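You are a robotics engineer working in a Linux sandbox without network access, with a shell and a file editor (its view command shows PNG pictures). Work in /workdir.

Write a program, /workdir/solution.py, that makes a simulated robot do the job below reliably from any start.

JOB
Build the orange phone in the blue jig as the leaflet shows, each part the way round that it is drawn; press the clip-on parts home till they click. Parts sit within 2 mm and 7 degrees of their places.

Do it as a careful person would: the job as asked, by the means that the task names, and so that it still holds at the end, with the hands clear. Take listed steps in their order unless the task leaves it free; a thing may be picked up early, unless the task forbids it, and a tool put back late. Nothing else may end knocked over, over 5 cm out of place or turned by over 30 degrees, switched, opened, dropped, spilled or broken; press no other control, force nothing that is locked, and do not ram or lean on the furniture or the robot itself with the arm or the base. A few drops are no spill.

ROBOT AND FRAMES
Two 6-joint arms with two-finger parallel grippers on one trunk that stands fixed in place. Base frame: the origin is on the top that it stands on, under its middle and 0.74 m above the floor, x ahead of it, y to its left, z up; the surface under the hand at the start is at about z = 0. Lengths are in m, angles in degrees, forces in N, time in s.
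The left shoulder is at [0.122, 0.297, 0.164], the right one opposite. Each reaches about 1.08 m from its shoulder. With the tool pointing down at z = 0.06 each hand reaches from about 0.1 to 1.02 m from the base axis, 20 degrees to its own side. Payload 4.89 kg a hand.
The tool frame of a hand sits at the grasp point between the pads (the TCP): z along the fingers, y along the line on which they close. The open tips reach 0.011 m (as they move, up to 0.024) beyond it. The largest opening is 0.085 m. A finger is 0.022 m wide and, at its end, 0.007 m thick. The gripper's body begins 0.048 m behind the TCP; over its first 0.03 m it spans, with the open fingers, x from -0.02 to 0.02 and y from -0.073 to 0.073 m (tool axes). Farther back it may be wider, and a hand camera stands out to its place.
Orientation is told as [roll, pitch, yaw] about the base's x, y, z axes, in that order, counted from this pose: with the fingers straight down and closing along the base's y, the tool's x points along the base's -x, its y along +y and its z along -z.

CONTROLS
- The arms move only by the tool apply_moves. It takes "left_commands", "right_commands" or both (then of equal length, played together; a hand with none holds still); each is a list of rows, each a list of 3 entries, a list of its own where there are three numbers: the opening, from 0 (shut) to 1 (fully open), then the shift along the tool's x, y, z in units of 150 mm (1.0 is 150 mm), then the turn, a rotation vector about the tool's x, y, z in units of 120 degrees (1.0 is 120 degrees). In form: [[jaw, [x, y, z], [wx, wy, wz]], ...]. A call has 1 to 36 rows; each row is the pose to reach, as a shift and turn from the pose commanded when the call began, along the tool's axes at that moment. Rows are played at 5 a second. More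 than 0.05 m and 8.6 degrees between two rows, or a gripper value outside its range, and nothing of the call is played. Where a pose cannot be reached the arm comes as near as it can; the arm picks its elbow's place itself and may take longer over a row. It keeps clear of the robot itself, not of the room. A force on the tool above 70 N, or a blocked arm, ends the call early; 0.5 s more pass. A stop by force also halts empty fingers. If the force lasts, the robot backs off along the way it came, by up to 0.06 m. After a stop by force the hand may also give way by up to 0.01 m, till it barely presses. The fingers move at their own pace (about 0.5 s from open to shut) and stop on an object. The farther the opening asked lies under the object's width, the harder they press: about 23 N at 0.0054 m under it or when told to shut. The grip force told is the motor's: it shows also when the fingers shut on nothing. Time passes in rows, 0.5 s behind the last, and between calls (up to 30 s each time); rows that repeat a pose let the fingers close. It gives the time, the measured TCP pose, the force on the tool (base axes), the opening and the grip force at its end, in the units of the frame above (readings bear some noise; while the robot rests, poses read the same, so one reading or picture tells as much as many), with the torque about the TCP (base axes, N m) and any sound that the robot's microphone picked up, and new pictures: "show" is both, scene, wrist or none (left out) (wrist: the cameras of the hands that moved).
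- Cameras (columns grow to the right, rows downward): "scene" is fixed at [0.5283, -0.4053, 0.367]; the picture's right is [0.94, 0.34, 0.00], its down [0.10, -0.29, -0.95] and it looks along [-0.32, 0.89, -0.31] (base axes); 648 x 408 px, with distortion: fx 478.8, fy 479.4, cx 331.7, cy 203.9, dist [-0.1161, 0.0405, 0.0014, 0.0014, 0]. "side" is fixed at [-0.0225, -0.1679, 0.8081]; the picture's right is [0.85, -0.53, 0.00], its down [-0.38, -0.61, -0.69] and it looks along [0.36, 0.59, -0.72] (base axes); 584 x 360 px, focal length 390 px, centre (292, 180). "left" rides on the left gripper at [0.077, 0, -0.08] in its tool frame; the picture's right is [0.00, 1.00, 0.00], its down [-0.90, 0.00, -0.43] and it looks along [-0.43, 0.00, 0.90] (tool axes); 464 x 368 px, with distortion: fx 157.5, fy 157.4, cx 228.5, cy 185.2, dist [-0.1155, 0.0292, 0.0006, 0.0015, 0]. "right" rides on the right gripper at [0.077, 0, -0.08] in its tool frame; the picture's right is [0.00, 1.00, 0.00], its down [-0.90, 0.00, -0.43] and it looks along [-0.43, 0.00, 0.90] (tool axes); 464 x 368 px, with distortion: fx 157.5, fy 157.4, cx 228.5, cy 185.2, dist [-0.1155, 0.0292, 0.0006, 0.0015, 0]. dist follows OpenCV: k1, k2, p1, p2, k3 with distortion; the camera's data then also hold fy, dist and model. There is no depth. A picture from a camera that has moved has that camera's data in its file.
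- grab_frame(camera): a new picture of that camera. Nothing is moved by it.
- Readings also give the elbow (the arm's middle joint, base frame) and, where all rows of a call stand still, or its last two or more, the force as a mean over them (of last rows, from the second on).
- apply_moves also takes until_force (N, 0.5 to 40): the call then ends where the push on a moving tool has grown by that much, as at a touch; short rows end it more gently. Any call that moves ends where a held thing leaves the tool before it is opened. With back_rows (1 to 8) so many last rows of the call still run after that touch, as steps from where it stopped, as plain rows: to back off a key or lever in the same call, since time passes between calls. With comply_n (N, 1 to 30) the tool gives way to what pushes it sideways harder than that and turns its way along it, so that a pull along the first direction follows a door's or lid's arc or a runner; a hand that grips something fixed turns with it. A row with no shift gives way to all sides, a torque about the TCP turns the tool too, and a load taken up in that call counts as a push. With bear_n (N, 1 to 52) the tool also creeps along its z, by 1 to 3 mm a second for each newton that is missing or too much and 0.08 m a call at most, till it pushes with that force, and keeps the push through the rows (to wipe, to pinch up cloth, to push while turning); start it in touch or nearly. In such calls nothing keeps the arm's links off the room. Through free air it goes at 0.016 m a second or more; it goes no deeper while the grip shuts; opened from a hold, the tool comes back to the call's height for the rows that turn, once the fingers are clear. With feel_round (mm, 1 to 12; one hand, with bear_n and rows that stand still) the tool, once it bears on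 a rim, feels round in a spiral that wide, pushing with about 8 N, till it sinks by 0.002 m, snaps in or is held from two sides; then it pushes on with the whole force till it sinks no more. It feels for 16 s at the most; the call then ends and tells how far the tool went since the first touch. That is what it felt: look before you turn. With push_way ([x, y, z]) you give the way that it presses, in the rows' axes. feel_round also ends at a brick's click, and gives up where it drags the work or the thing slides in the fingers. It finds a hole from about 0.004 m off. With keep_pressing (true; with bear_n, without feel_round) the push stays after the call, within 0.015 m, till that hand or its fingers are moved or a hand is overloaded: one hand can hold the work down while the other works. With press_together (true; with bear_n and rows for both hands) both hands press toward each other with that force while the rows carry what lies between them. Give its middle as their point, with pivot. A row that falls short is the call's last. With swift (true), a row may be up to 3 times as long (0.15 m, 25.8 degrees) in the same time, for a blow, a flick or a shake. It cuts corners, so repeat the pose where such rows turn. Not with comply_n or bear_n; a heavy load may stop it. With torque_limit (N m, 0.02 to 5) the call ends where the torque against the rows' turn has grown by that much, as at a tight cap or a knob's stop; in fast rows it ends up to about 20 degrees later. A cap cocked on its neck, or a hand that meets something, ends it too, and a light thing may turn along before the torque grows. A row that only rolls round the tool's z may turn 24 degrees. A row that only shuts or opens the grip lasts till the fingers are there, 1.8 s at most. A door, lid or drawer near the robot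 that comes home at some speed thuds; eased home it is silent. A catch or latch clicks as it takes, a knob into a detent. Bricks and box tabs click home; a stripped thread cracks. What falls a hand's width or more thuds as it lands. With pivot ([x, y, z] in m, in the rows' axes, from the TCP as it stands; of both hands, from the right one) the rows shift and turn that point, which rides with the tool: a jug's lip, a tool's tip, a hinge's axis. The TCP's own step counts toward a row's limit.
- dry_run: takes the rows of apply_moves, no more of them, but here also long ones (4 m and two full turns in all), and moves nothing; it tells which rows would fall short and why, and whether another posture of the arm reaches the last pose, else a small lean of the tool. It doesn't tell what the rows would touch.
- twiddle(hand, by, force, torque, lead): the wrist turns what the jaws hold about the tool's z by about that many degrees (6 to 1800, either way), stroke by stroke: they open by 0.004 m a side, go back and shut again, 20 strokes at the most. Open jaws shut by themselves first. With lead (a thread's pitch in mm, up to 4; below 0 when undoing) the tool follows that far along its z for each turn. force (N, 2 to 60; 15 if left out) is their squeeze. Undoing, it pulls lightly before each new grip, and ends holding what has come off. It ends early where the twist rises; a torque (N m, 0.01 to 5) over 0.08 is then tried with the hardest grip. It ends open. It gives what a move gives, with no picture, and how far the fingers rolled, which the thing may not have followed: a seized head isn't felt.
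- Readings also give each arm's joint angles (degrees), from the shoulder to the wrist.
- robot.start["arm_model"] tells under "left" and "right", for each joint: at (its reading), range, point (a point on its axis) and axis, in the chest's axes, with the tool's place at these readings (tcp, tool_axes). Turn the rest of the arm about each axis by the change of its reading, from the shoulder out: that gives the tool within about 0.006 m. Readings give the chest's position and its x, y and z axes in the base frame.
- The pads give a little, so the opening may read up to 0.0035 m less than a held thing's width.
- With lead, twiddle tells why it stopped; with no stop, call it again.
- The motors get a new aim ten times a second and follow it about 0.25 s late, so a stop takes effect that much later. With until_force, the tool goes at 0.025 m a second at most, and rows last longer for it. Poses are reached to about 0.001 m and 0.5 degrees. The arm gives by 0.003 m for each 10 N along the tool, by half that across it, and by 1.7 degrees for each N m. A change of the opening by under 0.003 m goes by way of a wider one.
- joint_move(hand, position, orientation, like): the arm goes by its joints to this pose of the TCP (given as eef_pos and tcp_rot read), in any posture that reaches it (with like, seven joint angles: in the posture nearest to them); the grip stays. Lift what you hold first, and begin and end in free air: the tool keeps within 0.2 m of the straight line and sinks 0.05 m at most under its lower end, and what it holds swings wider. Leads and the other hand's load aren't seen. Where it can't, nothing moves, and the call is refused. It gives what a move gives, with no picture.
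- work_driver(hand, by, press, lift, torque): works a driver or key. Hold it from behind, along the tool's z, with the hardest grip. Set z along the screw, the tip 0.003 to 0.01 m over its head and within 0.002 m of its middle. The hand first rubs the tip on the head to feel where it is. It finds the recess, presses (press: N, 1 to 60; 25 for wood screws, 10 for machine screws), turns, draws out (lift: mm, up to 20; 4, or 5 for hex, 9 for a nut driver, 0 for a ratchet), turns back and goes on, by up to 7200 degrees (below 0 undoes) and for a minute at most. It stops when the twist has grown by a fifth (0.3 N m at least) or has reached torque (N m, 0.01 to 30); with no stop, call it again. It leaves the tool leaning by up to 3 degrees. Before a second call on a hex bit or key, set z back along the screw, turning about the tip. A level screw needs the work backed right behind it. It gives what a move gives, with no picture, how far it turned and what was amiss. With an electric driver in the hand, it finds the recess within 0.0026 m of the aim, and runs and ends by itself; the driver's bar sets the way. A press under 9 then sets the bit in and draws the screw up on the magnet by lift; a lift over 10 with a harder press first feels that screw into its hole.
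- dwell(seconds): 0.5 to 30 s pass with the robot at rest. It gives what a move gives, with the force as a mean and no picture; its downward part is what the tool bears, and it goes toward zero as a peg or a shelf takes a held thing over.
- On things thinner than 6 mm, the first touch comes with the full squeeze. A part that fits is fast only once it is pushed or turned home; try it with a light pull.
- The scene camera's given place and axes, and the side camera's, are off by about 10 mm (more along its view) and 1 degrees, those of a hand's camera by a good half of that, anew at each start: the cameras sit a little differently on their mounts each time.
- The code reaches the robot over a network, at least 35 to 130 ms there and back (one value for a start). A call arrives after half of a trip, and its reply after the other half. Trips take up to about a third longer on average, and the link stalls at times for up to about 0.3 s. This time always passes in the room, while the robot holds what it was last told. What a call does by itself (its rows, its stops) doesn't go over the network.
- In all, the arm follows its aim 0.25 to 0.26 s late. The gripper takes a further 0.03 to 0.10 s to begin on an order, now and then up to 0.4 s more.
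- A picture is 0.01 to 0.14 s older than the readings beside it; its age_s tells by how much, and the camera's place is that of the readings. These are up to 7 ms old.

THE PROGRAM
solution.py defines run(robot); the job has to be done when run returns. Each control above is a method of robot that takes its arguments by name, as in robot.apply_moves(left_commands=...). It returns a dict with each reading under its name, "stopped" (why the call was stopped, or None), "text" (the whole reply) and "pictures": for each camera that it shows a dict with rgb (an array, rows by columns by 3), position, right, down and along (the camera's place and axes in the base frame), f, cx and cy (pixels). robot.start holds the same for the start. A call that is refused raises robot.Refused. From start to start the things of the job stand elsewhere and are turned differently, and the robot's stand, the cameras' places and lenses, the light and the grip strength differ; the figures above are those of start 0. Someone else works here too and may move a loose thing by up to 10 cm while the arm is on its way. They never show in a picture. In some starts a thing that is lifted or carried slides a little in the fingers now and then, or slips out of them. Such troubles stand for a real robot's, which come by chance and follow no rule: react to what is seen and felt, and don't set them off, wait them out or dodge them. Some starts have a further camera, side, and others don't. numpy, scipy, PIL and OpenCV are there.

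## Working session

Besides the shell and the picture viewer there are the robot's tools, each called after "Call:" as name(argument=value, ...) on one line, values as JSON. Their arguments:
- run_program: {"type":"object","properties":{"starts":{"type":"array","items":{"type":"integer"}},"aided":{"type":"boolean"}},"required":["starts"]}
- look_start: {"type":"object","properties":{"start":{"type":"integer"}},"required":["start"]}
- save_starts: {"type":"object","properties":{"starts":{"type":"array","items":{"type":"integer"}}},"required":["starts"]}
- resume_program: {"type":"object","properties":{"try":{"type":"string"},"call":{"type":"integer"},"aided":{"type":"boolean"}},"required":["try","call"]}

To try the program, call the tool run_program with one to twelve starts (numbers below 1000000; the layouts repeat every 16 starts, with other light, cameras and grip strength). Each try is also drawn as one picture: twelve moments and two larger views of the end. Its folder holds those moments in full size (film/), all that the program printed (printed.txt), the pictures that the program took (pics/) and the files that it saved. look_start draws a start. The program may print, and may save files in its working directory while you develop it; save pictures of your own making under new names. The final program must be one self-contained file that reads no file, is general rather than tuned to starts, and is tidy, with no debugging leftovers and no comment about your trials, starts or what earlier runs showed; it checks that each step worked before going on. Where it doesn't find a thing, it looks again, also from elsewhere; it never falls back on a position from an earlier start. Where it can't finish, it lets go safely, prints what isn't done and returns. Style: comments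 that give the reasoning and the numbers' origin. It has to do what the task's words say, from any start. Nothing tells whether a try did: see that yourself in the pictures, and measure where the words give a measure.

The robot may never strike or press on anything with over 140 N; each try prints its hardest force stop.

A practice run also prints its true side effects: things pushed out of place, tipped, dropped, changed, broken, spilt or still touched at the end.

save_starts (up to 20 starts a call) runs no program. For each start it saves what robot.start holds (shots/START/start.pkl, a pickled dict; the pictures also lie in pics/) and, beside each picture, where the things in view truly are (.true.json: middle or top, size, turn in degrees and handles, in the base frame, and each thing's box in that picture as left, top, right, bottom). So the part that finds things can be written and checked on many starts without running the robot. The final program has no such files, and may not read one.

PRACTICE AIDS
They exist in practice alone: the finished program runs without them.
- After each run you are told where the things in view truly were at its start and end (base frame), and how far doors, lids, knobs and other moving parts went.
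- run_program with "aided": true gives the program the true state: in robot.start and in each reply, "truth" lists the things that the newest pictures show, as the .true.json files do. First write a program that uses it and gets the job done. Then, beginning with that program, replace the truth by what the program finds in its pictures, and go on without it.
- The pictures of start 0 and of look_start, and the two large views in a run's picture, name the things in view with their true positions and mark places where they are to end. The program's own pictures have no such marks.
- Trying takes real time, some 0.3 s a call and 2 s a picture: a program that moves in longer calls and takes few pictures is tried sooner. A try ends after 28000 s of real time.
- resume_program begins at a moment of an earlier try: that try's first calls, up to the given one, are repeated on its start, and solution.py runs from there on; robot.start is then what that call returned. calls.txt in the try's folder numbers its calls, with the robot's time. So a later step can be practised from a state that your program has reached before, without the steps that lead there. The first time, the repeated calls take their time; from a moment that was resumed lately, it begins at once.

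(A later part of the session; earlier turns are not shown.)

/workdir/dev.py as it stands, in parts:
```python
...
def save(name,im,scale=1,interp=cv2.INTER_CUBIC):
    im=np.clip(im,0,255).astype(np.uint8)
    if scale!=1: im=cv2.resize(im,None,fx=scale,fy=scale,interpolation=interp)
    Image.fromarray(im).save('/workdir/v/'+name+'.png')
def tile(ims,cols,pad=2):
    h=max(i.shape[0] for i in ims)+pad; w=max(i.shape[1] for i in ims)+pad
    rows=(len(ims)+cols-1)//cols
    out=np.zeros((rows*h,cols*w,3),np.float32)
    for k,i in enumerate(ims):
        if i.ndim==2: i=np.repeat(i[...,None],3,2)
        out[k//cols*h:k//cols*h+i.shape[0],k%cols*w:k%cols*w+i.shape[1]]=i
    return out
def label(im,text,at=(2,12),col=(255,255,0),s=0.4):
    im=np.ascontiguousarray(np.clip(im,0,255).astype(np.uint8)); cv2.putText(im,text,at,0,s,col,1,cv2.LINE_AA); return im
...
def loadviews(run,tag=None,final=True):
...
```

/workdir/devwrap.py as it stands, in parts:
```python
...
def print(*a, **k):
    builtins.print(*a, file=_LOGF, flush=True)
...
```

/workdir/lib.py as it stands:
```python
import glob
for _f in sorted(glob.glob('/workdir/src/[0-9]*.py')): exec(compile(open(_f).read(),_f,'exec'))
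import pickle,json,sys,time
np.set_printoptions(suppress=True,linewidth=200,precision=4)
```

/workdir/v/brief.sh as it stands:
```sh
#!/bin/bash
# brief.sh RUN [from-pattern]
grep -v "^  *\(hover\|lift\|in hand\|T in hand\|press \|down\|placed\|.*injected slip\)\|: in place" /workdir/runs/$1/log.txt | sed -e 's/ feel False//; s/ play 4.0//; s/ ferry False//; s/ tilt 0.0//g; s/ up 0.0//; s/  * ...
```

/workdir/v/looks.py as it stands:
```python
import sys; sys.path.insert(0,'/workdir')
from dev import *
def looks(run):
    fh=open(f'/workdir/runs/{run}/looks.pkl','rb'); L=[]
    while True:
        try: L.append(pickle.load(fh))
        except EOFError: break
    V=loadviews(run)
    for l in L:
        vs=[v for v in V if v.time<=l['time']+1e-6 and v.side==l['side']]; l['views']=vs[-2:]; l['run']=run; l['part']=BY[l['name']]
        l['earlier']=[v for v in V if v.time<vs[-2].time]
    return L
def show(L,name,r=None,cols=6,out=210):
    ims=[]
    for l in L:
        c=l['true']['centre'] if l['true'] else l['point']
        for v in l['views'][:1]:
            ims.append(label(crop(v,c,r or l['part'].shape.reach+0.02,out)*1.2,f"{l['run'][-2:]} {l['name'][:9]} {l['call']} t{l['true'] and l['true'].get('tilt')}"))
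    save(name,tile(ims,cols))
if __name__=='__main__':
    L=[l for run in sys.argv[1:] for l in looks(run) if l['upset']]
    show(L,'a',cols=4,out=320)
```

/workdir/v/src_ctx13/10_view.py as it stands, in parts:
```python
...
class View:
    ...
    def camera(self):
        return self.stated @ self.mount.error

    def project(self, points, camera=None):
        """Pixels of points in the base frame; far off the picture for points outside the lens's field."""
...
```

```bash
cd /workdir && sed -n 331,590p src/80_work.py
```

```text
        """Makes sure that the part is still between the pads and has not slid along them."""
        hand = plan.hand
        view = hand.look()
        confirm(hand, plan.grip)
        expected = view.tool @ self.held
        pose, (compared,) = fit([view], plan.stance.shape, expected, "yx"[round(plan.grip.closing / 90) % 2], SOFTS[1:])
        slid = np.linalg.norm(pose.p - expected.p)
        print(f"  in hand {(expected.inverse() @ pose).p / MM} expl {compared.explained:.2f} w {(hand.opening - plan.grip.width) / MM:.1f} f {hand.reading('gripper_force')}")  #D
        # This one slanted view, half hidden by the fingers, is good to about 2 mm. A ferry can do with more.
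        if compared.explained > 0.4 and slid > 2.5 * MM and not plan.ferry:
            self.held = view.tool.inverse() @ pose
            raise Trouble(f"it has slid by {slid / MM:.1f} mm in the fingers")

    def set_down(self, plan, goal, hover, seating=False):
        """Lets the held part down onto what is under the goal pose, from this height on by feel, and lets go."""
        hand, tool = plan.hand, goal @ self.held.inverse()
        hand.travel(tool.shifted((hover + 0.012) * UP), [tool])
        if seating:
            self.check_hold(plan)
            hand.settle(hand.lower(tool.shifted(hover * UP)), (0.3, 0.3, 0.8))
        else:
            hand.settle(hand.lower(tool.shifted(hover * UP), UP, hover), (0.8, 0.8, 1.2))
        confirm(hand, plan.grip)
        hand.bear(2, int(1.5 * hover / MM) + 5)     # at 2 N it creeps 0.7 mm a row
        if hand.force[2] < 0.8:
            hand.bear(2, 5)
        print(f"  down {(hand.tool @ self.held).p / MM - goal.p / MM} {hand.force} {self.rig.clicks[self.heard:]}")  #D
        self.let_go(plan, RELEASE if seating else PLAY)
        self.finder.astray = False
        hand.rise(hover + 0.012)

    def let_go(self, plan, play):
        pose = plan.hand.tool @ self.held
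        self.planner.last_seen, self.planner.facing = Sighting(plan.stance, pose).lead, pose.R @ plan.stance.shape.face
        self.held, plan.hand.load = None, []
        plan.hand.set_jaw(plan.grip.width + 2 * play)

    def aside(self, plan):
        """A pose in which the part can be set down and taken again, turned to suit the next grip."""
        hand, shape, rolled = plan.hand, plan.stance.shape, Frame()
        if plan.grip.below_foot and self.finder.stands(hand, plan):
            # The tips would meet the bench first, so it goes back where it was. Turned by 20 degrees, it
            # still overhangs its pedestal where the pads take it.
            choices = [[plan.pose @ Frame(R=turn_z(turn)) for turn in ((20, -20) if plan.ferry else (0,))]]
        else:
            rolled = Frame(R=plan.rolled(np.clip(plan.lean, *STEEPEST)))
            lowest = rolled(np.vstack([shape.points, plan.grip.tips]))[:, 2].min()
            choices = ([Frame(spot - lowest * UP, turn_z(hand.phone.yaw + turn)) for turn in range(0, 360, 45)]
                       for spot in self.finder.bare_spots(hand, shape.reach + 0.025))
        for rests in choices:
            tools = [rest @ rolled @ plan.grip.tool for rest in rests]
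            costs = awkwardness(hand, tools, plan.grip.width + 2 * PLAY)
            for index, (rest, tool) in enumerate(zip(rests, tools)):
                costs[index] += abs(wrap(tool.yaw - plan.tool.yaw)) / 900
                if plan.stance is self.part and costs[index] < np.inf:
                    costs[index] += self.planner.prospect(rest)
            if costs.min() < np.inf:
                return rests[costs.argmin()] @ rolled
        raise Trouble("there is no spot to set it down on")

    def check_seat(self, hand, pushes=4):
        """Sees whether the part lies in its place; returns where the phone shows."""
        part = self.part
        view = self.rig.look_at(hand.phone(part.place([0, 0, part.shape.level])), CLOSE + 0.3 * part.shape.reach, hands=[hand])
        if not view:
            return hand.phone
        phone, _ = fit([view], assembly(self.finder.built + [part]), hand.phone, "xyZ", SOFTS[1:])
        phone = phone if np.linalg.norm(phone.p - hand.phone.p) < 2 * MM else hand.phone
        seat = phone @ part.place
        pose, (compared,) = fit([view], part.shape, seat, "xy" + "Z" * bool(part.symmetry), SOFTS[1:])
        off = seat.inverse() @ pose
        print(f"  placed {off.p[:2] / MM} {off.yaw:.1f} expl {compared.explained:.2f}; phone {(hand.phone.inverse() @ phone).p[:2] / MM} {(hand.phone.inverse() @ phone).yaw:.2f} {self.rig.clicks[self.heard:]}")  #D
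        # One view tells a small part's turn to some degrees only, and dark parts hardly show against the
        # phone. The touch that follows tells more surely; this look keeps it from crushing a stray part.
        if compared.explained > 0.35 and not self.clicked:
            if part.shape is LINK_STRIP and pushes and self.straighten(hand, off):
                return self.check_seat(hand, pushes - 1)
            if np.linalg.norm(off.p) > 2 * MM or abs(off.yaw) > 10:
                raise Trouble(f"it lies {np.linalg.norm(off.p) / MM:.1f} mm and {abs(off.yaw):.0f} degrees off its place")
        return phone

    def straighten(self, hand, off):
        """Pushes a plug of the link strip that lies too far out back over its socket; returns whether one did.

        Nothing guides the strip as it drops into place, and from 1.4 mm out a plug is under a bracket's leg.
        """
        out, side = max(((off(plug) - plug)[1] * np.sign(plug[1]), np.sign(plug[1])) for plug in self.part.presses)
        if not 1.3 * MM < out < 0.012:
            return False
        # The fingers' narrow faces push the plug's side, 15.1 mm from the strip's middle line. They pass
        # beside the battery and just over the loudspeaker.
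        way, run = -side * hand.phone.R[:, 1], out + 0.003
        start = np.array([32.5 * MM * side, (15.1 * MM + FINGER_HALF_WIDTH + run) * side, 0.8 * MM])
        tool = self.come_over(hand, [(0, self.part.place @ nip_frame(start, closing, 0, 0.0)) for closing in (0, 180)])
        tool = hand.lower(tool)
        hand.settle(tool, (0.5, 0.8, 0.3))
        hand.rows([hand.aim.shifted(step * way) for step in np.linspace(0, run, 5)[1:]])
        print(f"  pushed {side} {out / MM:.1f}: {(hand.tool.p - tool.p - run * way) / MM} {hand.force}")  #D
        hand.rise(0.02, unit(UP - 0.3 * way))
        return True

    def come_over(self, hand, options):
        """Brings the shut fingertips to 5 mm over the best of these press tools, and returns that one."""
        costs, tools = zip(*[(cost, hand.phone @ tool) for cost, tool in options])
        costs += awkwardness(hand, tools, 0.0) + [abs(wrap(tool.yaw - hand.tool.yaw)) / 300 for tool in tools]
        hand.jaw = 0.0
        for tool in [tools[index] for index in np.argsort(costs)[:4] if costs[index] < np.inf]:
            try:
                hand.travel(tool.shifted(0.018 * UP), [tool])
                hand.settle(hand.lower(tool.shifted(0.005 * UP)), (0.8, 0.8, 1.2))
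                return tool
            except Trouble as trouble:
                print(f"  pressing another way: {trouble}")
                hand.rise(0.015)
        raise Trouble("the fingers cannot get over it")

    def press(self, hand):
        """Feels the part's height with the shut fingertips, and presses it till it is home."""
        part = self.part
        for spot in part.presses:
            tool = self.come_over(hand, press_tools(part, spot, self.finder.relief))
            hand.bear(2, 13)
            # The clips take 5 to 16 N. What is still high at 10 N stands on something, and is not forced.
            for force, highest in ((5, 3.5 * MM), (10, MM), (18, MM), (26, MM)):
                hand.bear(force, 4)
                proud = (hand.tool.p - tool.p)[2]
                print(f"  press {hand.force[2]:.0f}N: {proud / MM:.2f} {self.rig.clicks[self.heard:]}")  #D
                home = self.clicked and force >= 10 if part.clips else proud < MM
                if home or not -2 * MM < proud < highest:
                    break
            hand.rise(0.02)
            # The walls of the pockets are 2 mm high, and the arm reads heights to about 0.5 mm.
            if not self.clicked and not -1.4 * MM < proud < MM:
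                raise Trouble(f"its top feels {proud / MM:+.1f} mm off its height")
        clicked, due = self.clicked, sum(each.clips for each in [*self.finder.built, part])
        self.press_others(hand, due)
        if part.clips and not clicked and sum(self.rig.clicks) < due:
            raise Trouble("it does not click")

    def press_others(self, hand, due):
        """After a clip has popped out, presses the parts that still lie open till so many clips are in."""
        relief = Relief([*self.finder.built, self.part])
        for part, spot in [(part, spot) for part in self.finder.built[::-1] if part.clips for spot in part.presses]:
            open_above = relief.under(part.place(spot), 2 * MM).max() < part.place(spot)[2] + 1.5 * MM
            if open_above and CLICKS["pop"] in self.rig.clicks and sum(self.rig.clicks) < due:
                self.come_over(hand, press_tools(part, spot, relief))
                for force, rows in ((2, 13), (8, 4), (16, 4)):
                    hand.bear(force, rows)
                print(f"  pressed {part.name} again {hand.force} {self.rig.clicks[self.heard:]}")  #D
                hand.rise(0.02)

    def recover(self, plan):
        """After a trouble: what is still held is set down where it can be taken again, and the hand comes up."""
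        hand = plan.hand
        if self.touched:
            self.finder.astray = self.finder.upset = True
        try:
            if self.held:
                hand.hold(2)        # empty fingers need this long to shut
                confirm(hand, plan.grip)
                self.set_down(plan, self.aside(plan), 0.006)
        except Trouble as trouble:
            print(f"  {trouble}")
            if self.held:
                hand.hold(2)
                for _ in range(4):      # what is still held goes down onto whatever lies under it
                    if plan.grip.width - hand.opening < 1.5 * MM and hand.force[2] < 0.8:
                        hand.bear(2, 36)
                self.let_go(plan, RELEASE)
        if hand.jaw < hand.opening - MM:
            hand.set_jaw(hand.opening + 2 * RELEASE)
        if hand.tool.p[2] < TRAVEL_HEIGHT - 0.01:
            hand.rise(0.03)

    def attempt(self, plan):
        """One go at the part. Returns whether it is home."""
        hand, part = plan.hand, self.part
        seat, self.heard, self.touched = hand.phone @ part.place, len(self.rig.clicks), False
        in_phone = covers(FRAME, hand.phone.p, hand.phone.yaw, plan.pose.p)
        if self.misses > 1 and not in_phone and not self.finder.stands(hand, plan):
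            self.drag(plan)
            return False
        off = offset(alikes(plan.pose, plan.stance, seat)[0], seat)
        off *= [1, 1, 0.5, 0, 0, part.shape.reach * bool(part.symmetry)]
        if plan.stance is not part or np.linalg.norm(off) > 1.5 * MM or self.judged:      # else it fell into its seat
            self.planner.tried.append(plan)
            goal = self.aside(plan) if plan.ferry else seat
            self.judged = False
            self.pick(plan)
            if plan.ferry:
                self.set_down(plan, goal, 0.006)
                return False
            self.set_down(plan, seat, max(part.shape.height + MM, plan.grip.short + 3 * MM), seating=True)
        self.judged = self.touched = True
        phone = self.check_seat(hand)
        self.press(hand)
        # The frame has 0.5 mm of play in the jig, and one view measures it to about 0.3 mm.
        change = offset(phone, hand.phone) * (0.4 if self.finder.built else 1)
        for each in self.planner.hands:
            each.phone = nudged(each.phone, change)
        return True

    def fit_in(self):
        """Brings the part home, trying again from wherever it then is. Returns the hand that did it, or None."""
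        for _ in range(ATTEMPTS):
            plan = None
            try:
                plan = self.planner.choose()
                if not plan:
                    print(f"  the {self.part.name} is not to be found")
                    break
                if self.attempt(plan):
                    return plan.hand
            except Trouble as trouble:
                print(f"  {self.part.name}: {trouble}")
                if plan:
                    self.recover(plan)
                    if self.part.clips and self.clicked:    # it is fast, and must not be pulled at
                        return plan.hand
        return None


def withdraw(rig):
    """Lets go of anything still held, and takes both hands up and away from the work."""
    for hand in rig.hands.values():
        try:
            if hand.jaw < hand.opening - MM:
                hand.set_jaw(hand.opening + 2 * RELEASE)
            if hand.tool.p[2] < TRAVEL_HEIGHT:
                hand.rise(0.03)
            for height in (0.25, 0.18):
                goal = hand.tool.shifted((height - hand.tool.p[2]) * UP)
                path = hand.tool.p[2] < height - 0.03 and hand.path_to(goal)
                if path:
                    hand.follow(path)
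        except Trouble as trouble:
            print(f"  {trouble}")


def run(robot):
    rig = Rig(robot)
    finder = Finder(rig)
    try:
        finder.start()
        # Later parts would cover a missing one, so the work ends at the first that does not go in.
        while finder.wanted and (hand := Fitter(finder).fit_in()):
            finder.tick_off(hand)
            print(f"{finder.built[-1].name}: in place" + ", clicked home" * finder.built[-1].clips)
    except Trouble as trouble:
        print(f"stopping: {trouble}")
    withdraw(rig)
    undone = [part.name for part in finder.wanted]
    undone += ["a clip that has popped out"] * (sum(rig.clicks) < sum(part.clips for part in finder.built))
    print("Not done: " + ", ".join(undone) if undone else "The phone is built.")
```

```bash
cd /workdir && cat dev.py && v/brief.sh 049_start128 | tail -50
```

```text
from lib import *
from PIL import Image
def save(name,im,scale=1,interp=cv2.INTER_CUBIC):
    im=np.clip(im,0,255).astype(np.uint8)
    if scale!=1: im=cv2.resize(im,None,fx=scale,fy=scale,interpolation=interp)
    Image.fromarray(im).save('/workdir/v/'+name+'.png')
def tile(ims,cols,pad=2):
    h=max(i.shape[0] for i in ims)+pad; w=max(i.shape[1] for i in ims)+pad
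    rows=(len(ims)+cols-1)//cols
    out=np.zeros((rows*h,cols*w,3),np.float32)
    for k,i in enumerate(ims):
        if i.ndim==2: i=np.repeat(i[...,None],3,2)
        out[k//cols*h:k//cols*h+i.shape[0],k%cols*w:k%cols*w+i.shape[1]]=i
    return out
def label(im,text,at=(2,12),col=(255,255,0),s=0.4):
    im=np.ascontiguousarray(np.clip(im,0,255).astype(np.uint8)); cv2.putText(im,text,at,0,s,col,1,cv2.LINE_AA); return im
def startof(s): return pickle.load(open(f'/workdir/shots/{s}/start.pkl','rb'))
def views_of(path,mounts=None,tags=None):
    mounts=mounts or {s:Mount() for s in SIDE}
    out=[]
    for tag,side,r in pickle.load(open(path,'rb')):
        if tags is None or tag in tags:
            v=View(r['pictures'][side],mounts[side],side,r[side+'_gripper_width']); v.tag=tag; v.reply=r; out.append(v)
    return out
def mount9():
    m=Mount(); m.error=Frame(np.array([3.42,-8.44,2.32])*MM,turn_by([-0.17,-0.04,-0.36])); m.known=True
    return {'right':m,'left':Mount()}
def ortho(V,F,size,st,n=6,steep=0.0,power=2):
    g=[]
    for v in V:
        d=unit(v.camera.p-F.p)@F.R[:,2]
        g.append(v.grain(F.p) if d>steep else 1)
    idx=np.argsort(g)[:n]
    acc=np.zeros((*size,3));W=np.zeros(size)
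    for i in idx:
        if g[i]>=1: continue
        im,ok=V[i].plan(F,size,st); w=ok/(g[i]*1e3)**power
        acc+=im*w[...,None];W+=w
    return acc/(W[...,None]+1e-9)
def crop(v,p,r=0.015,out=200):
    c=v.project(np.array(p)); d=np.linalg.norm(np.array(p)-v.camera.p)
    half=max(np.abs(v.project(np.array(p)+r*v.camera.R[:,:2].T)-c).max(),6)
    s=out/2/half
    M=np.array([[s,0,out/2-s*c[0]],[0,s,out/2-s*c[1]]])
    return cv2.warpAffine(v.image,M,(out,out),flags=cv2.INTER_CUBIC)
P9={'jack':(0.273,-0.345,.018),'earpiece':(0.335,-0.345,.018),'finger':(0.397,-0.344,.017),'selfie':(0.459,-0.344,.018),
       'copper':(0.459,-0.282,.017),'motor':(0.397,-0.282,.018),'camcover':(0.335,-0.283,.018),'speaker':(0.273,-0.283,.018),
       'maincam':(0.272,-0.221,.018),'square':(0.334,-0.221,.017),'pedestal':(0.397,-0.221,.013),'wide':(0.458,-0.22,.018),
       'card':(0.147,-0.117,.004),'port':(0.282,0.143,.016)}
def gridded(im,st,every=5,gain=1):
    """im rows along x, cols along y -> shown with x to the right, y up"""
    im=np.clip(im.transpose(1,0,2)[::-1]*gain,0,255).astype(np.uint8).copy(); H,W=im.shape[:2]
    px=lambda x:(W-1)/2+x*MM/st; py=lambda y:(H-1)/2-y*MM/st
    for x in range(-120,121,every):
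        for y in range(-120,121,every):
            c=(int(round(px(x))),int(round(py(y))))
            if 0<=c[0]<W and 0<=c[1]<H: cv2.circle(im,c,1,(0,255,255) if x%10==0 and y%10==0 else (255,255,255),-1 )
        if x%10==0: im=label(im,str(x),(int(px(x))-8,H-3),s=0.35); im=label(im,str(x),(1,int(py(x))+4),s=0.35)
    return im
def sweep(V,F,size,st,zs,n=8):
    g=[v.grain(F.p) if unit(v.camera.p-F.p)[2]>0.6 else 1 for v in V]; idx=[i for i in np.argsort(g)[:n] if g[i]<1.0e-3]
    out=[]
    for z in zs:
        ims=[];oks=[]
        for i in idx:
            im,ok=V[i].plan(Frame([*F.p[:2],z],F.R),size,st); im=np.log(im+10); im=cv2.GaussianBlur(im,(0,0),0.3e-3/st)-cv2.GaussianBlur(im,(0,0),1e-3/st); ims.append(im*ok[...,None])
        out.append((np.sum(ims,0)**2).sum()/(np.array(ims)**2).sum()/len(idx))
    return zs[np.argmax(out)],max(out),len(idx)
def loadviews(run,tag=None,final=True):
    out=[]; fh=open(f'/workdir/runs/{run}/views.pkl','rb'); E=[]
    while True:
        try: E.append(pickle.load(fh))
        except EOFError: break
    mounts={}
    for e in E:
        m=mounts.setdefault(e['side'],Mount()); m.error=Frame(*e['mount']); m.known=True
    try:
        for side,h in list(ck(run).values())[-1]['hands'].items(): mounts.setdefault(side,Mount()).error=Frame(*h['mount'])
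    except FileNotFoundError: pass
    for e in E:
        if tag is None or e['tag']==tag or e['tag'] in (tag if isinstance(tag,(list,tuple)) else ()):
            pic=dict(e['pic']); pic['rgb']=cv2.imdecode(pic['rgb'],1)
            v=View(pic,mounts[e['side']],e['side'],e['opening']); v.tag=e['tag']; v.by=e['by']; v.time=e['time']; out.append(v)
    return out
def ck(run): return pickle.load(open(f'/workdir/runs/{run}/ck.pkl','rb'))
def rundir(n): return glob.glob(f'/workdir/runs/{n:03d}_*')[0].split('/')[-1]
BY={p.name:p for p in PARTS}
def replies(run):
    fh=open(f'/workdir/runs/{run}/replies.pkl','rb'); E=[]
    while True:
        try: E.append(pickle.load(fh))
        except EOFError: return E
def trace(run,lo,hi,name=None):
    for n,tag,kw,r in replies(run):
        if lo<=n<=hi:
            side='left' if 'left_commands' in kw else 'right'; rows=kw.get(side+'_commands',[])
            T=Frame(r[side+'_eef_pos'],Rotation.from_euler('xyz',r[side+'_tcp_rot'],degrees=True).as_matrix()@DOWN)
            tr=r.get('truth') or []; tr=tr.get('things',tr) if isinstance(tr,dict) else tr
            t=[t for t in tr if t['name'].endswith(name or tag)]
            rel=f"rel {(T.inverse()(t[0]['centre'])*1e3).round(1)} yaw {wrap(t[0]['yaw']-T.yaw):.0f} tilt {t[0].get('tilt')}" if t else ''
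            print(n,side[0],len(rows),{k:v for k,v in kw.items() if 'commands' not in k and k!='push_way'},f"t{r['time_s']:.1f}",(T.p*1e3).round(1),f"w{r[side+'_gripper_width']*1e3:.1f} f{r[side+'_gripper_force']}",np.array(r[side+'_force']),rel,(r['stopped'] or '')[:16])
def unpack(d):
    if not d: return None
    v=View.__new__(View); v.image=d['image'].astype(np.float32); v.focal=d['focal']; v.centre=d['centre']; v.distortion=d['distortion']; v.stated=Frame(*d['stated'])
    v.mount=Mount(); v.mount.error=Frame(*d['mount']); v.mount.known=True; v.side=d['side']; v.opening=d['opening']; v.tool=v.stated@STATED_CAMERA.inverse(); v._free=None
    return v
def loadpairs(path='/workdir/v/pairs.pkl'):
    D=pickle.load(open(path,'rb'))
    for d in D: d['views']=[unpack(v) for v in d['views']]; d['hover']=unpack(d['hover']); d['part']=BY[d['name']]; d['c']=np.array(d['true']['centre'])
    return D
 left seen [0: [231.9 240.3 12.4] 52 0.46 0.47]
 grip s0 c270 l0>0 tips 0.6 short 1.2 cost -2.9 left: w 0.3
 >> 565 heard: pop
 T placed [ 0.5 0.5 -0.2] yaw 0 tilt 0
== square shield: call 574 t 978 cpu 89
 T lies [614. 176. 2.] yaw 17 tilt 0 z [0, 0.004]  jig [258. 285.] call 580
 right seen [0: [613.3 176.1 -0.1] 17 0.90 0.90] [1: [613.3 176. -0.1] 17 0.66 0.55]
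 grip s0 c180 l-22>-22 tips 1 short 1.2 cost 3.2 right: w -0
 T placed [-0. 0.5 -2.2] yaw -1 tilt 0
== card reader: call 619 t 1051 cpu 91
 T lies [296. 118. 15.] yaw -129 tilt 0 z [0.013, 0.017]  jig [317. -33.] call 626
 left seen [0: [297.7 118.5 12.4] 53 0.46 0.65]
 grip s0 c180 l0>0 tips 0.6 short 2.3 cost -2 left: w 0.1
 T placed [ 0. 1. -0.2] yaw 0 tilt 0
== copper shield: call 661 t 1110 cpu 93
 T lies [323. 871. 16.] yaw -94 tilt 0 z [0.013, 0.018]  jig [-436. -7.] call 667
 left seen [0: [324.5 870.8 12.4] -94 0.85 0.88]
 grip s0 c270 l0>0 tips 0.6 short 0 cost -4.2 left: w 0.5
 T placed [ 0. 0. -1.3] yaw 0 tilt 0
== battery: call 695 t 1163 cpu 94
 T lies [392. 675. 13.] yaw -95 tilt 0 z [0.012, 0.014]  jig [-240. 62.] call 701
 left seen [0: [394. 675.1 11.4] 85 0.52 0.65]
 grip s0 c203.5 l0>0 tips -1.6 short 3.3 cost -2 left: w 0.5
 INJECT link strip at [322. 419. 54.] call 721
 the fingers stand 71 mm apart instead of 75.8
 change 0.11 median 0.01 at [328. 429. 23.]
 T lies [323. 433. 27.] yaw -86 tilt 1 z [0.025, 0.029]  jig [ 2. -7.] call 731
 left seen [0: [324.5 433.2 24.4] 94 0.59 0.67]
 grip s0 c270 l0>0 feel True tips 0 up -0.7 short 1.8 cost 8.3 ferry True left: w -0.3
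 T lies [399. 270. 1.] yaw -46 tilt 0 z [0, 0.003]  jig [165. 69.] call 753
 left seen [0: [400.3 269.9 -0.4] 134 0.87 0.88]
 grip s0 c203.5 l0>0 feel True tips 0 up -3.6 short 1.7 cost 1.1 left: w 0.1
 T placed [ 0.3 0.5 -1.6] yaw 0 tilt 0
== link strip: call 792 t 1301 cpu 100
 left seen [0: [211. 381.7 -0.4] -166 0.91 0.89]
 large bracket: it does not show where it was seen
 left seen
 left seen
 left seen [0: [176.2 488.7 -4.4] 118 tilt 15.7 0.33 0.34]
 that is the small bracket 0.87 0.89
 left seen
 left seen [0: [176.7 491.6 -7.9] 121 tilt 10.5 0.45 0.38]
 that is the small bracket 0.89 0.90
 left seen [0: [178.6 489.6 -5.3] 117 tilt 10.2 0.30 0.34]
 that is the small bracket 0.83 0.87
 T lies [117. 415. 5.] yaw 169 tilt 0 z [0, 0.011]  jig [ 20. -213.] call 910
 left seen
 the large bracket is not to be found
== large bracket: call 910 t 1549 cpu 175
Not done: large bracket, small bracket, fingerprint reader, back cover, camera cover
```

```bash
cd /workdir && cat src/50_rig.py && cat src/20_room.py
```

```text
# ----------------------------------------------------------------------------------------------
# Moving the hands
# ----------------------------------------------------------------------------------------------
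FULL_OPENING, FINGER_HALF_WIDTH, FINGER_THICKNESS = 0.085, 0.011, 0.007
TRAVEL_HEIGHT = 0.08    # of the TCP: the tips then clear the jig and the trays
LEEWAY = 0.014          # they may be that much lower
HEADROOM = 0.009        # a part is carried only this far over the highest thing, so that it cannot fall far
BRISK, GENTLE = 0.2, 0.1    # m/s, with empty fingers and with a part in them
SCATTER = 0.0045        # the arm stops about 0.001 m from its aim, and hardly ever this far
GIVE = 0.0003           # the arm gives by this many m for each N along the tool
CLICKS = {"snap": 1, "pop": -1}     # the sounds of a clip that takes, and of one that lets go


class Hand:
    """One arm with its gripper and camera. Lengths are in m and in the base frame."""

    def __init__(self, rig, side):
        self.rig, self.side = rig, side
        self.mount = Mount()
        self.jaw = min(rig.reply[side + "_gripper_width"], FULL_OPENING)      # the opening asked for
        self.bias = np.zeros(3)
        self.aim = self.tool                                                  # the pose commanded
        self.load = []                                                        # balls round what it holds
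        # The two arms' readings differ by about 1 mm, so each keeps its own measure of bench and phone.
        self.bench, self.phone = 0.0, None

    def reading(self, name):
        return self.rig.reply[f"{self.side}_{name}"]

    @property
    def other(self):
        return self.rig.hands[OTHER[self.side]]

    @property
    def opening(self):
        return self.reading("gripper_width")

    @property
    def tool(self):
        turn = Rotation.from_euler("xyz", self.reading("tcp_rot"), degrees=True).as_matrix()
        return Frame(self.reading("eef_pos") + self.bias, turn @ DOWN)

    @property
    def force(self):
        return np.array(self.rig.reply.get(self.side + "_mean force", self.reading("force")))

    @property
    def hull(self):
        return hand_hull(max(self.opening, self.jaw), self.load)

    @property
    def balls(self):
        return posture(self.side, [self.tool], self.hull)[0][0]

    def take_in(self, picture):
        """The view of a picture taken at rest. Parts are measured by the camera's stated place, so the
        TCP reading, which is up to some mm off that, is shifted to agree with it."""
        view = View(picture, self.mount, self.side, self.opening)
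        miss = view.tool.p - self.tool.p
        miss *= 1.0 if np.linalg.norm(miss) > 0.6 * MM else 0.5
        self.bias, self.aim = self.bias + miss, self.aim.shifted(miss)
        return view

    def look(self):
        self.hold(show="wrist")
        return self.take_in(self.rig.reply["pictures"][self.side])

    def play(self, steps, jaws=None, **options):
        """One call of apply_moves; steps are frames relative to the pose commanded at its start."""
        rows = [[jaw / FULL_OPENING, np.round(s.p / 0.15, 7).tolist(), np.round(turn_of(s.R) / 120, 7).tolist()]
                for s, jaw in zip(steps, jaws or [self.jaw] * len(steps))]
        try:
            self.rig.reply = self.rig.robot.apply_moves(**{self.side + "_commands": rows}, **options)
        except self.rig.robot.Refused as refusal:
            raise Trouble(f"a move is refused: {refusal}") from refusal
        heard = "".join(line for line in self.rig.reply["text"].splitlines() if line.startswith("heard:"))
        self.rig.clicks += [CLICKS[sound] for sound in heard.replace(",", " ").split() if sound in CLICKS]
        return self.rig.reply["stopped"]

    def hold(self, rows=1, **options):
        return self.play([Frame()] * rows, **options)

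    def rows(self, tools, **options):
        """Moves through these tool frames. The arm stops a little off what is commanded, anew at each
        move, so the commanded pose is kept track of and only drawn slowly toward the readings."""
        back = self.aim.inverse()
        stopped = self.play([back @ tool for tool in tools], **options)
        miss = offset(self.tool, tools[-1])
        lost = stopped or np.linalg.norm(miss[:3]) > SCATTER or np.linalg.norm(miss[3:]) > 0.02
        self.aim = self.tool if lost else nudged(tools[-1], 0.3 * miss)
        return stopped

    def settle(self, goal, within, turn=0.35):
        """Asks for a pose again and again until the arm happens to stop near enough to it.

        within: mm along the pads, across them and in height; turn: degrees.
        """
        axes = np.array([np.cross(goal.R[:, 1], UP), goal.R[:, 1], UP])
        for attempt in range(60):
            miss, slack = offset(self.tool, goal), 1 + attempt / 25
            square = np.degrees(np.abs(miss[3:]).max()) <= turn * slack
            if square and np.all(np.abs(axes @ miss[:3]) <= np.multiply(within, MM * slack)):
                return
            if self.force[2] > 6 or self.rows([Frame(goal.p, self.aim.R if square else goal.R)]):
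                break
        raise Trouble(f"the {self.side} hand does not come to rest at {goal.p.round(3)}")

    def bear(self, force, rows):
        """Creeps straight down until it pushes with this force. Rows that stand still keep it on its line."""
        stopped = self.hold(rows, bear_n=force, push_way=(-self.aim.R[2]).tolist())
        self.aim = self.tool.shifted([0, 0, -self.force[2] * GIVE])
        return stopped

    def lower(self, goal, way=UP, early=1.2 * MM):
        """The last stretch down to a tool frame, slowly and ready to stop at a touch.

        Returns the frame to work at: the goal, or just over a floor that came at most this much early.
        """
        stopped = self.rows([goal.shifted(0.005 * way), goal], until_force=5)
        miss = self.tool.p - goal.p
        if stopped:
            self.aim = goal.shifted(miss @ way * way)       # after a touch the commanded pose stays on its line
        if (miss @ way > early or "held thing" in stopped) if stopped else np.linalg.norm(miss) > SCATTER:
            raise Trouble(f"the {self.side} hand stays {np.linalg.norm(miss) / MM:.0f} mm short: {stopped or 'not stopped'}")
        return self.aim.shifted(0.5 * MM * way) if stopped else goal

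    def rise(self, height, way=UP):
        start = self.aim
        return self.rows([start.shifted(part * height * way) for part in (0.15, 0.5, 1)])

    def follow(self, path):
        """Runs along a path from blend or find_path, easing in and out."""
        tools, last = [], path[0]
        for index, tool in enumerate(path[1:], 1):
            # Path frames are 0.01 m and 2 degrees apart; rows may be 0.05 m and 8.6 degrees.
            limit = min((GENTLE if self.load else BRISK) / 5, 0.015 * (1 + len(tools)), 0.01 + 0.005 * (len(path) - index))
            if (index == len(path) - 1 or np.linalg.norm(path[index + 1].p - last.p) > limit
                    or np.linalg.norm(turn_of(last.R.T @ path[index + 1].R)) > 7.2):
                tools.append(tool)
                last = tool
        while tools:
            chunk, tools = tools[:22], tools[22:]
            stopped = self.rows(chunk)
            if stopped:
                # It backs off along the way it came, so that it does not go on leaning on what it met.
                reached = np.argmin([np.linalg.norm(offset(tool, self.tool) * [1, 1, 1, 0.3, 0.3, 0.3]) for tool in path])
                if reached and "held thing" not in stopped:
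                    self.rows(path[:reached][:-6:-1])
                raise Trouble(f"the {self.side} arm was stopped on its way: {stopped}")
            miss = self.tool.inverse() @ chunk[-1]
            if np.linalg.norm(miss.p) > 0.008 or np.linalg.norm(turn_of(miss.R)) > 1.3:
                raise Trouble(f"the {self.side} arm fell short of {chunk[-1].p.round(3)}")

    def room_for(self, tools, opening=None):
        """For each tool frame the gap to the room and to the other arm's base, which cannot make way."""
        hull = self.hull if opening is None else hand_hull(opening)
        return clearance(self.rig.room, self.side, tools, hull, self.other.balls[BASE])

    def path_to(self, goal):
        return find_path(self.rig.room, self.side, self.tool, goal, self.hull, self.other.balls)

    def go(self, goal, then=()):
        """Goes to a tool frame by a clear path. The other arm makes way for it, and for the frames to come."""
        wanted = posture(self.side, [goal, *then], self.hull)[0]
        path = ball_gap(wanted, self.other.balls[BASE.stop:]).min() > SHY + MARGIN and self.path_to(goal)
        if not path:
            free_run = find_path(self.rig.room, self.side, self.tool, goal, self.hull, self.other.balls[BASE])
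            if not free_run:
                raise Trouble(f"no clear way for the {self.side} arm to {goal.p.round(3)}")
            for park in self.other.parks(wanted, posture(self.side, free_run[::-5], self.hull)[0])[:12]:
                parked = posture(self.other.side, [park], self.other.hull)[0][0]
                path = self.other.path_to(park) and find_path(self.rig.room, self.side, self.tool, goal, self.hull, parked)
                if path:
                    self.other.follow(self.other.path_to(park))
                    break
            else:
                raise Trouble(f"the {self.other.side} arm cannot make way for the other")
        self.follow(path)

    def travel(self, goal, then=()):
        """Goes from one low place to another, by way of the travel height unless they are near each other."""
        start = self.tool
        if np.linalg.norm(goal.p - start.p) > 0.09 or np.linalg.norm(turn_of(start.R.T @ goal.R)) > 15:
            for end in (start, goal):
                lack, leeway = TRAVEL_HEIGHT - end.p[2], LEEWAY + MM
                if self.load:
                    tips = [[s * FINGER_HALF_WIDTH, 0, fingertip(self.opening)] for s in BOTH]
                    lack, leeway = self.rig.highest + HEADROOM - end([*tips, *np.array(self.load)[:, :3]])[:, 2].min(), 2 * MM
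                if lack > leeway:
                    self.go(end.shifted(lack * UP), [goal, *then])
        self.go(goal, then)

    def vantages(self, point, distance, way=UP, yaw=None):
        """Tool frames from which the camera sees a point from about this way and distance: (cost, frame),
        cheapest first. The tool turns little, or to the yaw given."""
        start = (self.tool.yaw + 180) if yaw is None else yaw
        ways = [way, UP] + [turn_z(a) @ [np.sin(b), 0, np.cos(b)] for a in range(0, 360, 45) for b in (0.35, 0.65)]
        camera, options = (STATED_CAMERA @ self.mount.error).p, []
        for turn in range(-180, 180, 30):
            for lean in (0, 20, -20):
                axes = tool_frame([0, 0, 0], start + turn, (0, lean, 0)).R
                for other in ways:
                    x, y, z = -other @ axes
                    tool = Frame(point + distance * other - axes @ camera, axes)
                    # The point must lie between the fingertips and the picture's edge.
                    if -0.5 < x / z < 0.25 and abs(y / z) < 0.7:
                        tool.p[2] = max(tool.p[2], TRAVEL_HEIGHT - LEEWAY * (not self.load))
                        cost = 6 * np.linalg.norm(other - way) + abs(lean) / 20 + abs(turn) / (90 if yaw is None else 30)
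                        options.append((cost, tool))
        options.sort(key=lambda option: option[0])
        for first in range(0, len(options), 12):
            batch = options[first:first + 12]
            yield from (option for option, gap in zip(batch, self.room_for([tool for _, tool in batch])) if gap > MARGIN)

    def parks(self, *others):
        """Tool frames in which this arm is out of the other's way, best first.

        others: the other arm's balls in the poses that it has to reach, and in those that it may pass.
        """
        roll = np.clip(posture(self.side, [self.tool])[3][0], -90, 90)
        parks = [polar_tool(self.side, heading, reach, z, roll) for heading in range(-120, 106, 15)
                 for reach in (0.22, 0.32, 0.45) for z in (0.3, 0.45, 0.62)]
        parks = [park for park, gap in zip(parks, clearance(self.rig.room, self.side, parks, self.hull)) if gap > 0.025]
        gaps = np.array([[ball_gap(balls, own[BASE.stop:]).min() for balls in others]
                         for own in posture(self.side, parks, self.hull)[0]])
        costs = 0.02 * np.linalg.norm([park.p - self.tool.p for park in parks], axis=1) - np.minimum(gaps, 0.12).mean(1)
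        return [parks[index] for index in np.argsort(costs) if gaps[index, 0] > SHY + MARGIN]

    def set_jaw(self, *openings):
        """Takes the fingers to each of these openings in turn."""
        jaws = np.clip(openings, 0, FULL_OPENING).tolist()
        self.jaw = jaws[-1]
        self.hold(len(jaws), jaws=jaws)


class Rig:
    """The robot, its latest reply and what is known of the room."""

    def __init__(self, robot):
        self.robot, self.reply, self.room, self.clicks = robot, robot.start, Room(), []
        self.hands = {side: Hand(self, side) for side in SIDE}
        self.highest = 0.027        # of the things on the bench: the back cover with one end on a tray

    def look_at(self, point, distance, way=UP, yaw=None, hands=None):
        """A view of a point, by the hand that gets the best one with the least ado; None if none can."""
        offers = []
        for hand in hands or self.hands.values():
            for cost, tool in islice(hand.vantages(np.asarray(point), distance, way, yaw), 3):
                offers.append((cost + 2 * np.linalg.norm(tool.p - hand.tool.p), hand, tool))
        for _, hand, tool in sorted(offers, key=lambda offer: offer[0]):
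            try:
                hand.travel(tool)
                return hand.look()
            except Trouble as trouble:
                print(f"  looking from elsewhere: {trouble}")
        return None

# ----------------------------------------------------------------------------------------------
# The room: walls and the leaflet, from where the green bench top ends
# ----------------------------------------------------------------------------------------------
def bench_maps(views, frame, size, step):
    """Per cell of the bench plane: in how many views it is green, and in how many it shows at all."""
    green, seen = np.zeros(size, np.float32), np.zeros(size, np.float32)
    for view in views:
        image, valid = view.plan(frame, size, step)
        tints = tint(cv2.GaussianBlur(image, (0, 0), 0.7))
        likely = valid & (tints[..., 0] < -0.15) & (tints[..., 1] < -0.03)
        if likely.sum() > 200:
            bench = np.median(tints[likely], 0)
            green += valid & (np.linalg.norm(tints - bench, axis=-1) < 0.42 * np.linalg.norm(bench))
            seen += valid
    return green, seen


def bench_end(bench, other):
    """The row of a map at which a wall stands, square to the robot: a long straight border with little
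    bench beyond it. Some there may be, since the bench's light tints a wall green in places."""
    border = (bench[:-3] & other[3:]).sum(1)
    beyond = bench.sum() - np.cumsum(bench.sum(1))[:-3]
    return np.argmax(border - beyond / 30)


def survey_room(room, views, doubt):
    """Puts the side wall, the back wall and the leaflet into the room, each grown by doubt (m)."""
    step, size, middle = 0.004, (240, 560), np.array([0.42, 0.15, 0.0])
    green, seen = bench_maps(views, Frame(middle), size, step)
    x, y = [middle[i] + (np.arange(size[i]) - (size[i] - 1) / 2) * step for i in (0, 1)]
    bench = cv2.morphologyEx((green > 0).astype(np.uint8), cv2.MORPH_OPEN, np.ones((3, 3), np.uint8)) > 0
    other = ~bench & (seen > 0)
    side_wall, back_wall = y[bench_end(bench.T, other.T)], x[bench_end(bench, other)]
    room.put("side wall", Frame([0, side_wall - doubt, 0]), [((0, -1, 0), (0, 0, 0))])
    room.put("back wall", Frame([back_wall - doubt, 0, 0]), [((-1, 0, 0), (0, 0, 0))])

    # The leaflet is an A3 sheet leaning back at 60 degrees on a foot 0.19 m deep. No view shows green
    # within that footprint, and some show green right round it.
    width, depth = 0.42, 0.19
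    evidence = np.where(green > 0, 1.0, np.where(seen > 0, -1.0, 0.0)).astype(np.float32)
    u, v = np.meshgrid(np.arange(-12, 48) * step, np.arange(-66, 67) * step, indexing="ij")
    best = (-np.inf,)
    for yaw in np.arange(-10, 10.1, 0.5):
        a, b, _ = np.moveaxis(np.stack([u, v, 0 * u], -1) @ turn_z(yaw), -1, 0)
        outside = np.maximum(-a, abs(b) - width / 2)
        weights = np.where(outside < -0.016, -0.2, np.where(outside < 0.016, np.clip(outside / step, -1, 1), 0))
        scores = cv2.matchTemplate(evidence, (weights * (a < depth - 0.03)).astype(np.float32), cv2.TM_CCORR)
        scores[x[12:][:len(scores)] > back_wall - depth + 0.03] = -np.inf
        scores[x[12:][:len(scores)] < back_wall - depth - 0.12] = -np.inf
        scores[:, y[66:][:scores.shape[1]] > side_wall - width / 2] = -np.inf
        scores[:, y[66:][:scores.shape[1]] < side_wall - 1.0] = -np.inf
        row, column = np.unravel_index(scores.argmax(), scores.shape)
        if scores[row, column] > best[0]:
            best = (scores[row, column], Frame([x[row + 12], y[column + 66], 0], turn_z(yaw)))
    leaflet = best[1]
    slope = [((-0.866, 0, 0.5), (-doubt, 0, 0)), ((0, 0, 1), (0, 0, 0.26 + doubt))]
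    room.put("leaflet", leaflet, slope + [((0, s, 0), (0, s * (width / 2 + doubt), 0)) for s in (1, -1)])
    # Another job's leaflet stands farther right, over 0.5 m on.
    room.put("next leaflet", Frame(leaflet.p - [0.03, 0.65, 0]), slope + [((0, 1, 0), (0, 0, 0))])
    return side_wall, back_wall, leaflet
```

```bash
cd /workdir && cat > v/t9.py <<'EOF'
import sys; sys.path.insert(0,'/workdir'); sys.path.insert(0,'/workdir/v')
from looks import *
run='049_start128'
V=loadviews(run)
p=np.array([0.117,0.415,0.005])
ims=[]
for v in V:
    if v.tag!='large bracket': continue
    c=v.project(p)
    inside=0<c[0]<464 and 0<c[1]<368
    print(v.side,v.by,round(v.time),(v.camera.p*1e3).round(),c.round(),inside)
    if inside:
        im=np.ascontiguousarray(np.clip(v.image*1.2,0,255).astype(np.uint8))
        cv2.circle(im,(int(c[0]),int(c[1])),25,(255,0,0),1)
        ims.append(label(im,f"{v.side} {v.by} {v.time:.0f}"))
save('a',tile(ims[:12],4),0.8)
print(len(ims))
EOF
python3 v/t9.py
```

```text
left ['look', 'look_at', 'inspect', 'choose_at', 'choose'] 1306 [209. 382. 160.] [275. -19.] False
left ['look', 'look_at', 'inspect', 'choose_at', 'choose'] 1308 [209. 457. 147.] [164. -42.] False
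left ['look', 'sight', 'pick', 'attempt', 'fit_in'] 1318 [210. 374. 158.] [156. 170.] True
left ['look', 'look_at', 'inspect', 'choose_at', 'choose'] 1323 [210. 382. 160.] [169. -16.] False
left ['look', 'look_at', 'inspect', 'choose_at', 'choose'] 1325 [156. 331. 169.] [258.  86.] True
left ['look', 'look_at', 'whereabouts', 'choose', 'fit_in'] 1328 [211. 381. 223.] [191.  30.] True
left ['look', 'look_at', 'whereabouts', 'choose', 'fit_in'] 1332 [211. 382. 223.] [278.  38.] True
left ['look', 'look_at', 'inspect', 'choose_at', 'choose'] 1336 [201. 467. 169.] [201.  80.] True
left ['look', 'look_at', 'inspect', 'choose_at', 'choose'] 1339 [173. 542. 147.] [70. 96.] True
left ['look', 'look_at', 'inspect', 'choose_at', 'choose'] 1346 [175. 487. 160.] [159.  15.] True
left ['look', 'look_at', 'inspect', 'choose_at', 'choose'] 1349 [192. 415. 168.] [209. 101.] True
left ['look', 'look_at', 'inspect', 'choose_at', 'choose'] 1358 [207. 383. 161.] [239. -27.] False
left ['look', 'look_at', 'inspect', 'choose_at', 'choose'] 1360 [229. 455. 147.] [112. -67.] False
left ['look', 'look_at', 'survey', 'whereabouts', 'choose'] 1364 [194. 812. 237.] [-25. 144.] False
left ['look', 'look_at', 'survey', 'whereabouts', 'choose'] 1369 [384. 812. 237.] [-533. -200.] False
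left ['look', 'look_at', 'survey', 'whereabouts', 'choose'] 1372 [575. 813. 237.] [-530.   27.] False
left ['look', 'look_at', 'survey', 'whereabouts', 'choose'] 1375 [385. 621. 237.] [-22.  86.] False
left ['look', 'look_at', 'survey', 'whereabouts', 'choose'] 1378 [196. 622. 236.] [112. 177.] True
left ['look', 'look_at', 'survey', 'whereabouts', 'choose'] 1381 [196. 432. 238.] [199.  53.] True
left ['look', 'look_at', 'survey', 'whereabouts', 'choose'] 1384 [387. 433. 237.] [  -1. -633.] False
left ['look', 'look_at', 'survey', 'whereabouts', 'choose'] 1387 [385. 242. 237.] [  525. -1029.] False
left ['look', 'look_at', 'survey', 'whereabouts', 'choose'] 1390 [195. 242. 238.] [359.  -4.] False
left ['look', 'look_at', 'survey', 'whereabouts', 'choose'] 1393 [196.  52. 236.] [ 870. -321.] False
left ['look', 'look_at', 'survey', 'whereabouts', 'choose'] 1396 [386.  52. 238.] [ 1466. -1759.] False
left ['look', 'look_at', 'survey', 'whereabouts', 'choose'] 1398 [576.  53. 238.] [2000. 2000.] False
left ['look', 'look_at', 'inspect', 'choose_at', 'choose'] 1416 [186. 432. 167.] [170. 136.] True
left ['look', 'look_at', 'inspect', 'choose_at', 'choose'] 1417 [186. 432. 168.] [170. 136.] True
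left ['look', 'look_at', 'inspect', 'choose_at', 'choose'] 1427 [180. 483. 161.] [163.  10.] True
left ['look', 'look_at', 'inspect', 'choose_at', 'choose'] 1429 [162. 555. 147.] [ 33. -18.] False
left ['look', 'look_at', 'survey', 'whereabouts', 'choose'] 1441 [148. 901. 174.] [-1039.  -366.] False
left ['look', 'look_at', 'survey', 'whereabouts', 'choose'] 1444 [290. 903. 175.] [-2000. -2000.] False
left ['look', 'look_at', 'survey', 'whereabouts', 'choose'] 1446 [429. 901. 174.] [2000. 2000.] False
left ['look', 'look_at', 'survey', 'whereabouts', 'choose'] 1450 [569. 903. 175.] [2000. 2000.] False
left ['look', 'look_at', 'survey', 'whereabouts', 'choose'] 1453 [570. 762. 175.] [2000. 2000.] False
left ['look', 'look_at', 'survey', 'whereabouts', 'choose'] 1456 [430. 761. 176.] [2000. 2000.] False
left ['look', 'look_at', 'survey', 'whereabouts', 'choose'] 1459 [289. 763. 175.] [-1279. -1323.] False
left ['look', 'look_at', 'survey', 'whereabouts', 'choose'] 1462 [151. 761. 175.] [-540. -230.] False
left ['look', 'look_at', 'survey', 'whereabouts', 'choose'] 1464 [151. 623. 174.] [-29. -11.] False
left ['look', 'look_at', 'survey', 'whereabouts', 'choose'] 1467 [290. 621. 175.] [-410. -901.] False
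left ['look', 'look_at', 'survey', 'whereabouts', 'choose'] 1471 [431. 624. 176.] [ 2000. -2000.] False
left ['look', 'look_at', 'survey', 'whereabouts', 'choose'] 1473 [431. 482. 174.] [1070. -436.] False
left ['look', 'look_at', 'survey', 'whereabouts', 'choose'] 1476 [290. 483. 175.] [ 480. -111.] False
left ['look', 'look_at', 'survey', 'whereabouts', 'choose'] 1480 [149. 542. 165.] [96. 41.] True
right ['look', 'look_at', 'survey', 'whereabouts', 'choose'] 1492 [149. 342. 174.] [243.  14.] True
right ['look', 'look_at', 'survey', 'whereabouts', 'choose'] 1495 [290. 341. 174.] [ -80. -425.] False
right ['look', 'look_at', 'survey', 'whereabouts', 'choose'] 1497 [430. 342. 174.] [ -780. -1027.] False
right ['look', 'look_at', 'survey', 'whereabouts', 'choose'] 1500 [510. 202. 162.] [2000. 2000.] False
right ['look', 'look_at', 'survey', 'whereabouts', 'choose'] 1503 [431. 202. 175.] [-2000. -2000.] False
right ['look', 'look_at', 'survey', 'whereabouts', 'choose'] 1505 [290. 202. 174.] [  -10. -1974.] False
right ['look', 'look_at', 'survey', 'whereabouts', 'choose'] 1508 [150. 202. 176.] [ 540. -752.] False
right ['look', 'look_at', 'survey', 'whereabouts', 'choose'] 1511 [150.  62. 174.] [ 2000. -2000.] False
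right ['look', 'look_at', 'survey', 'whereabouts', 'choose'] 1513 [290.  61. 174.] [-2000. -2000.] False
right ['look', 'look_at', 'survey', 'whereabouts', 'choose'] 1516 [430.  61. 176.] [2000. 2000.] False
right ['look', 'look_at', 'survey', 'whereabouts', 'choose'] 1519 [571.  62. 177.] [2000. 2000.] False
left ['look', 'look_at', 'inspect', 'choose_at', 'choose'] 1548 [101. 292. 169.] [174.  68.] True
left ['look', 'look_at', 'inspect', 'choose_at', 'choose'] 1549 [101. 292. 168.] [174.  68.] True
17
```

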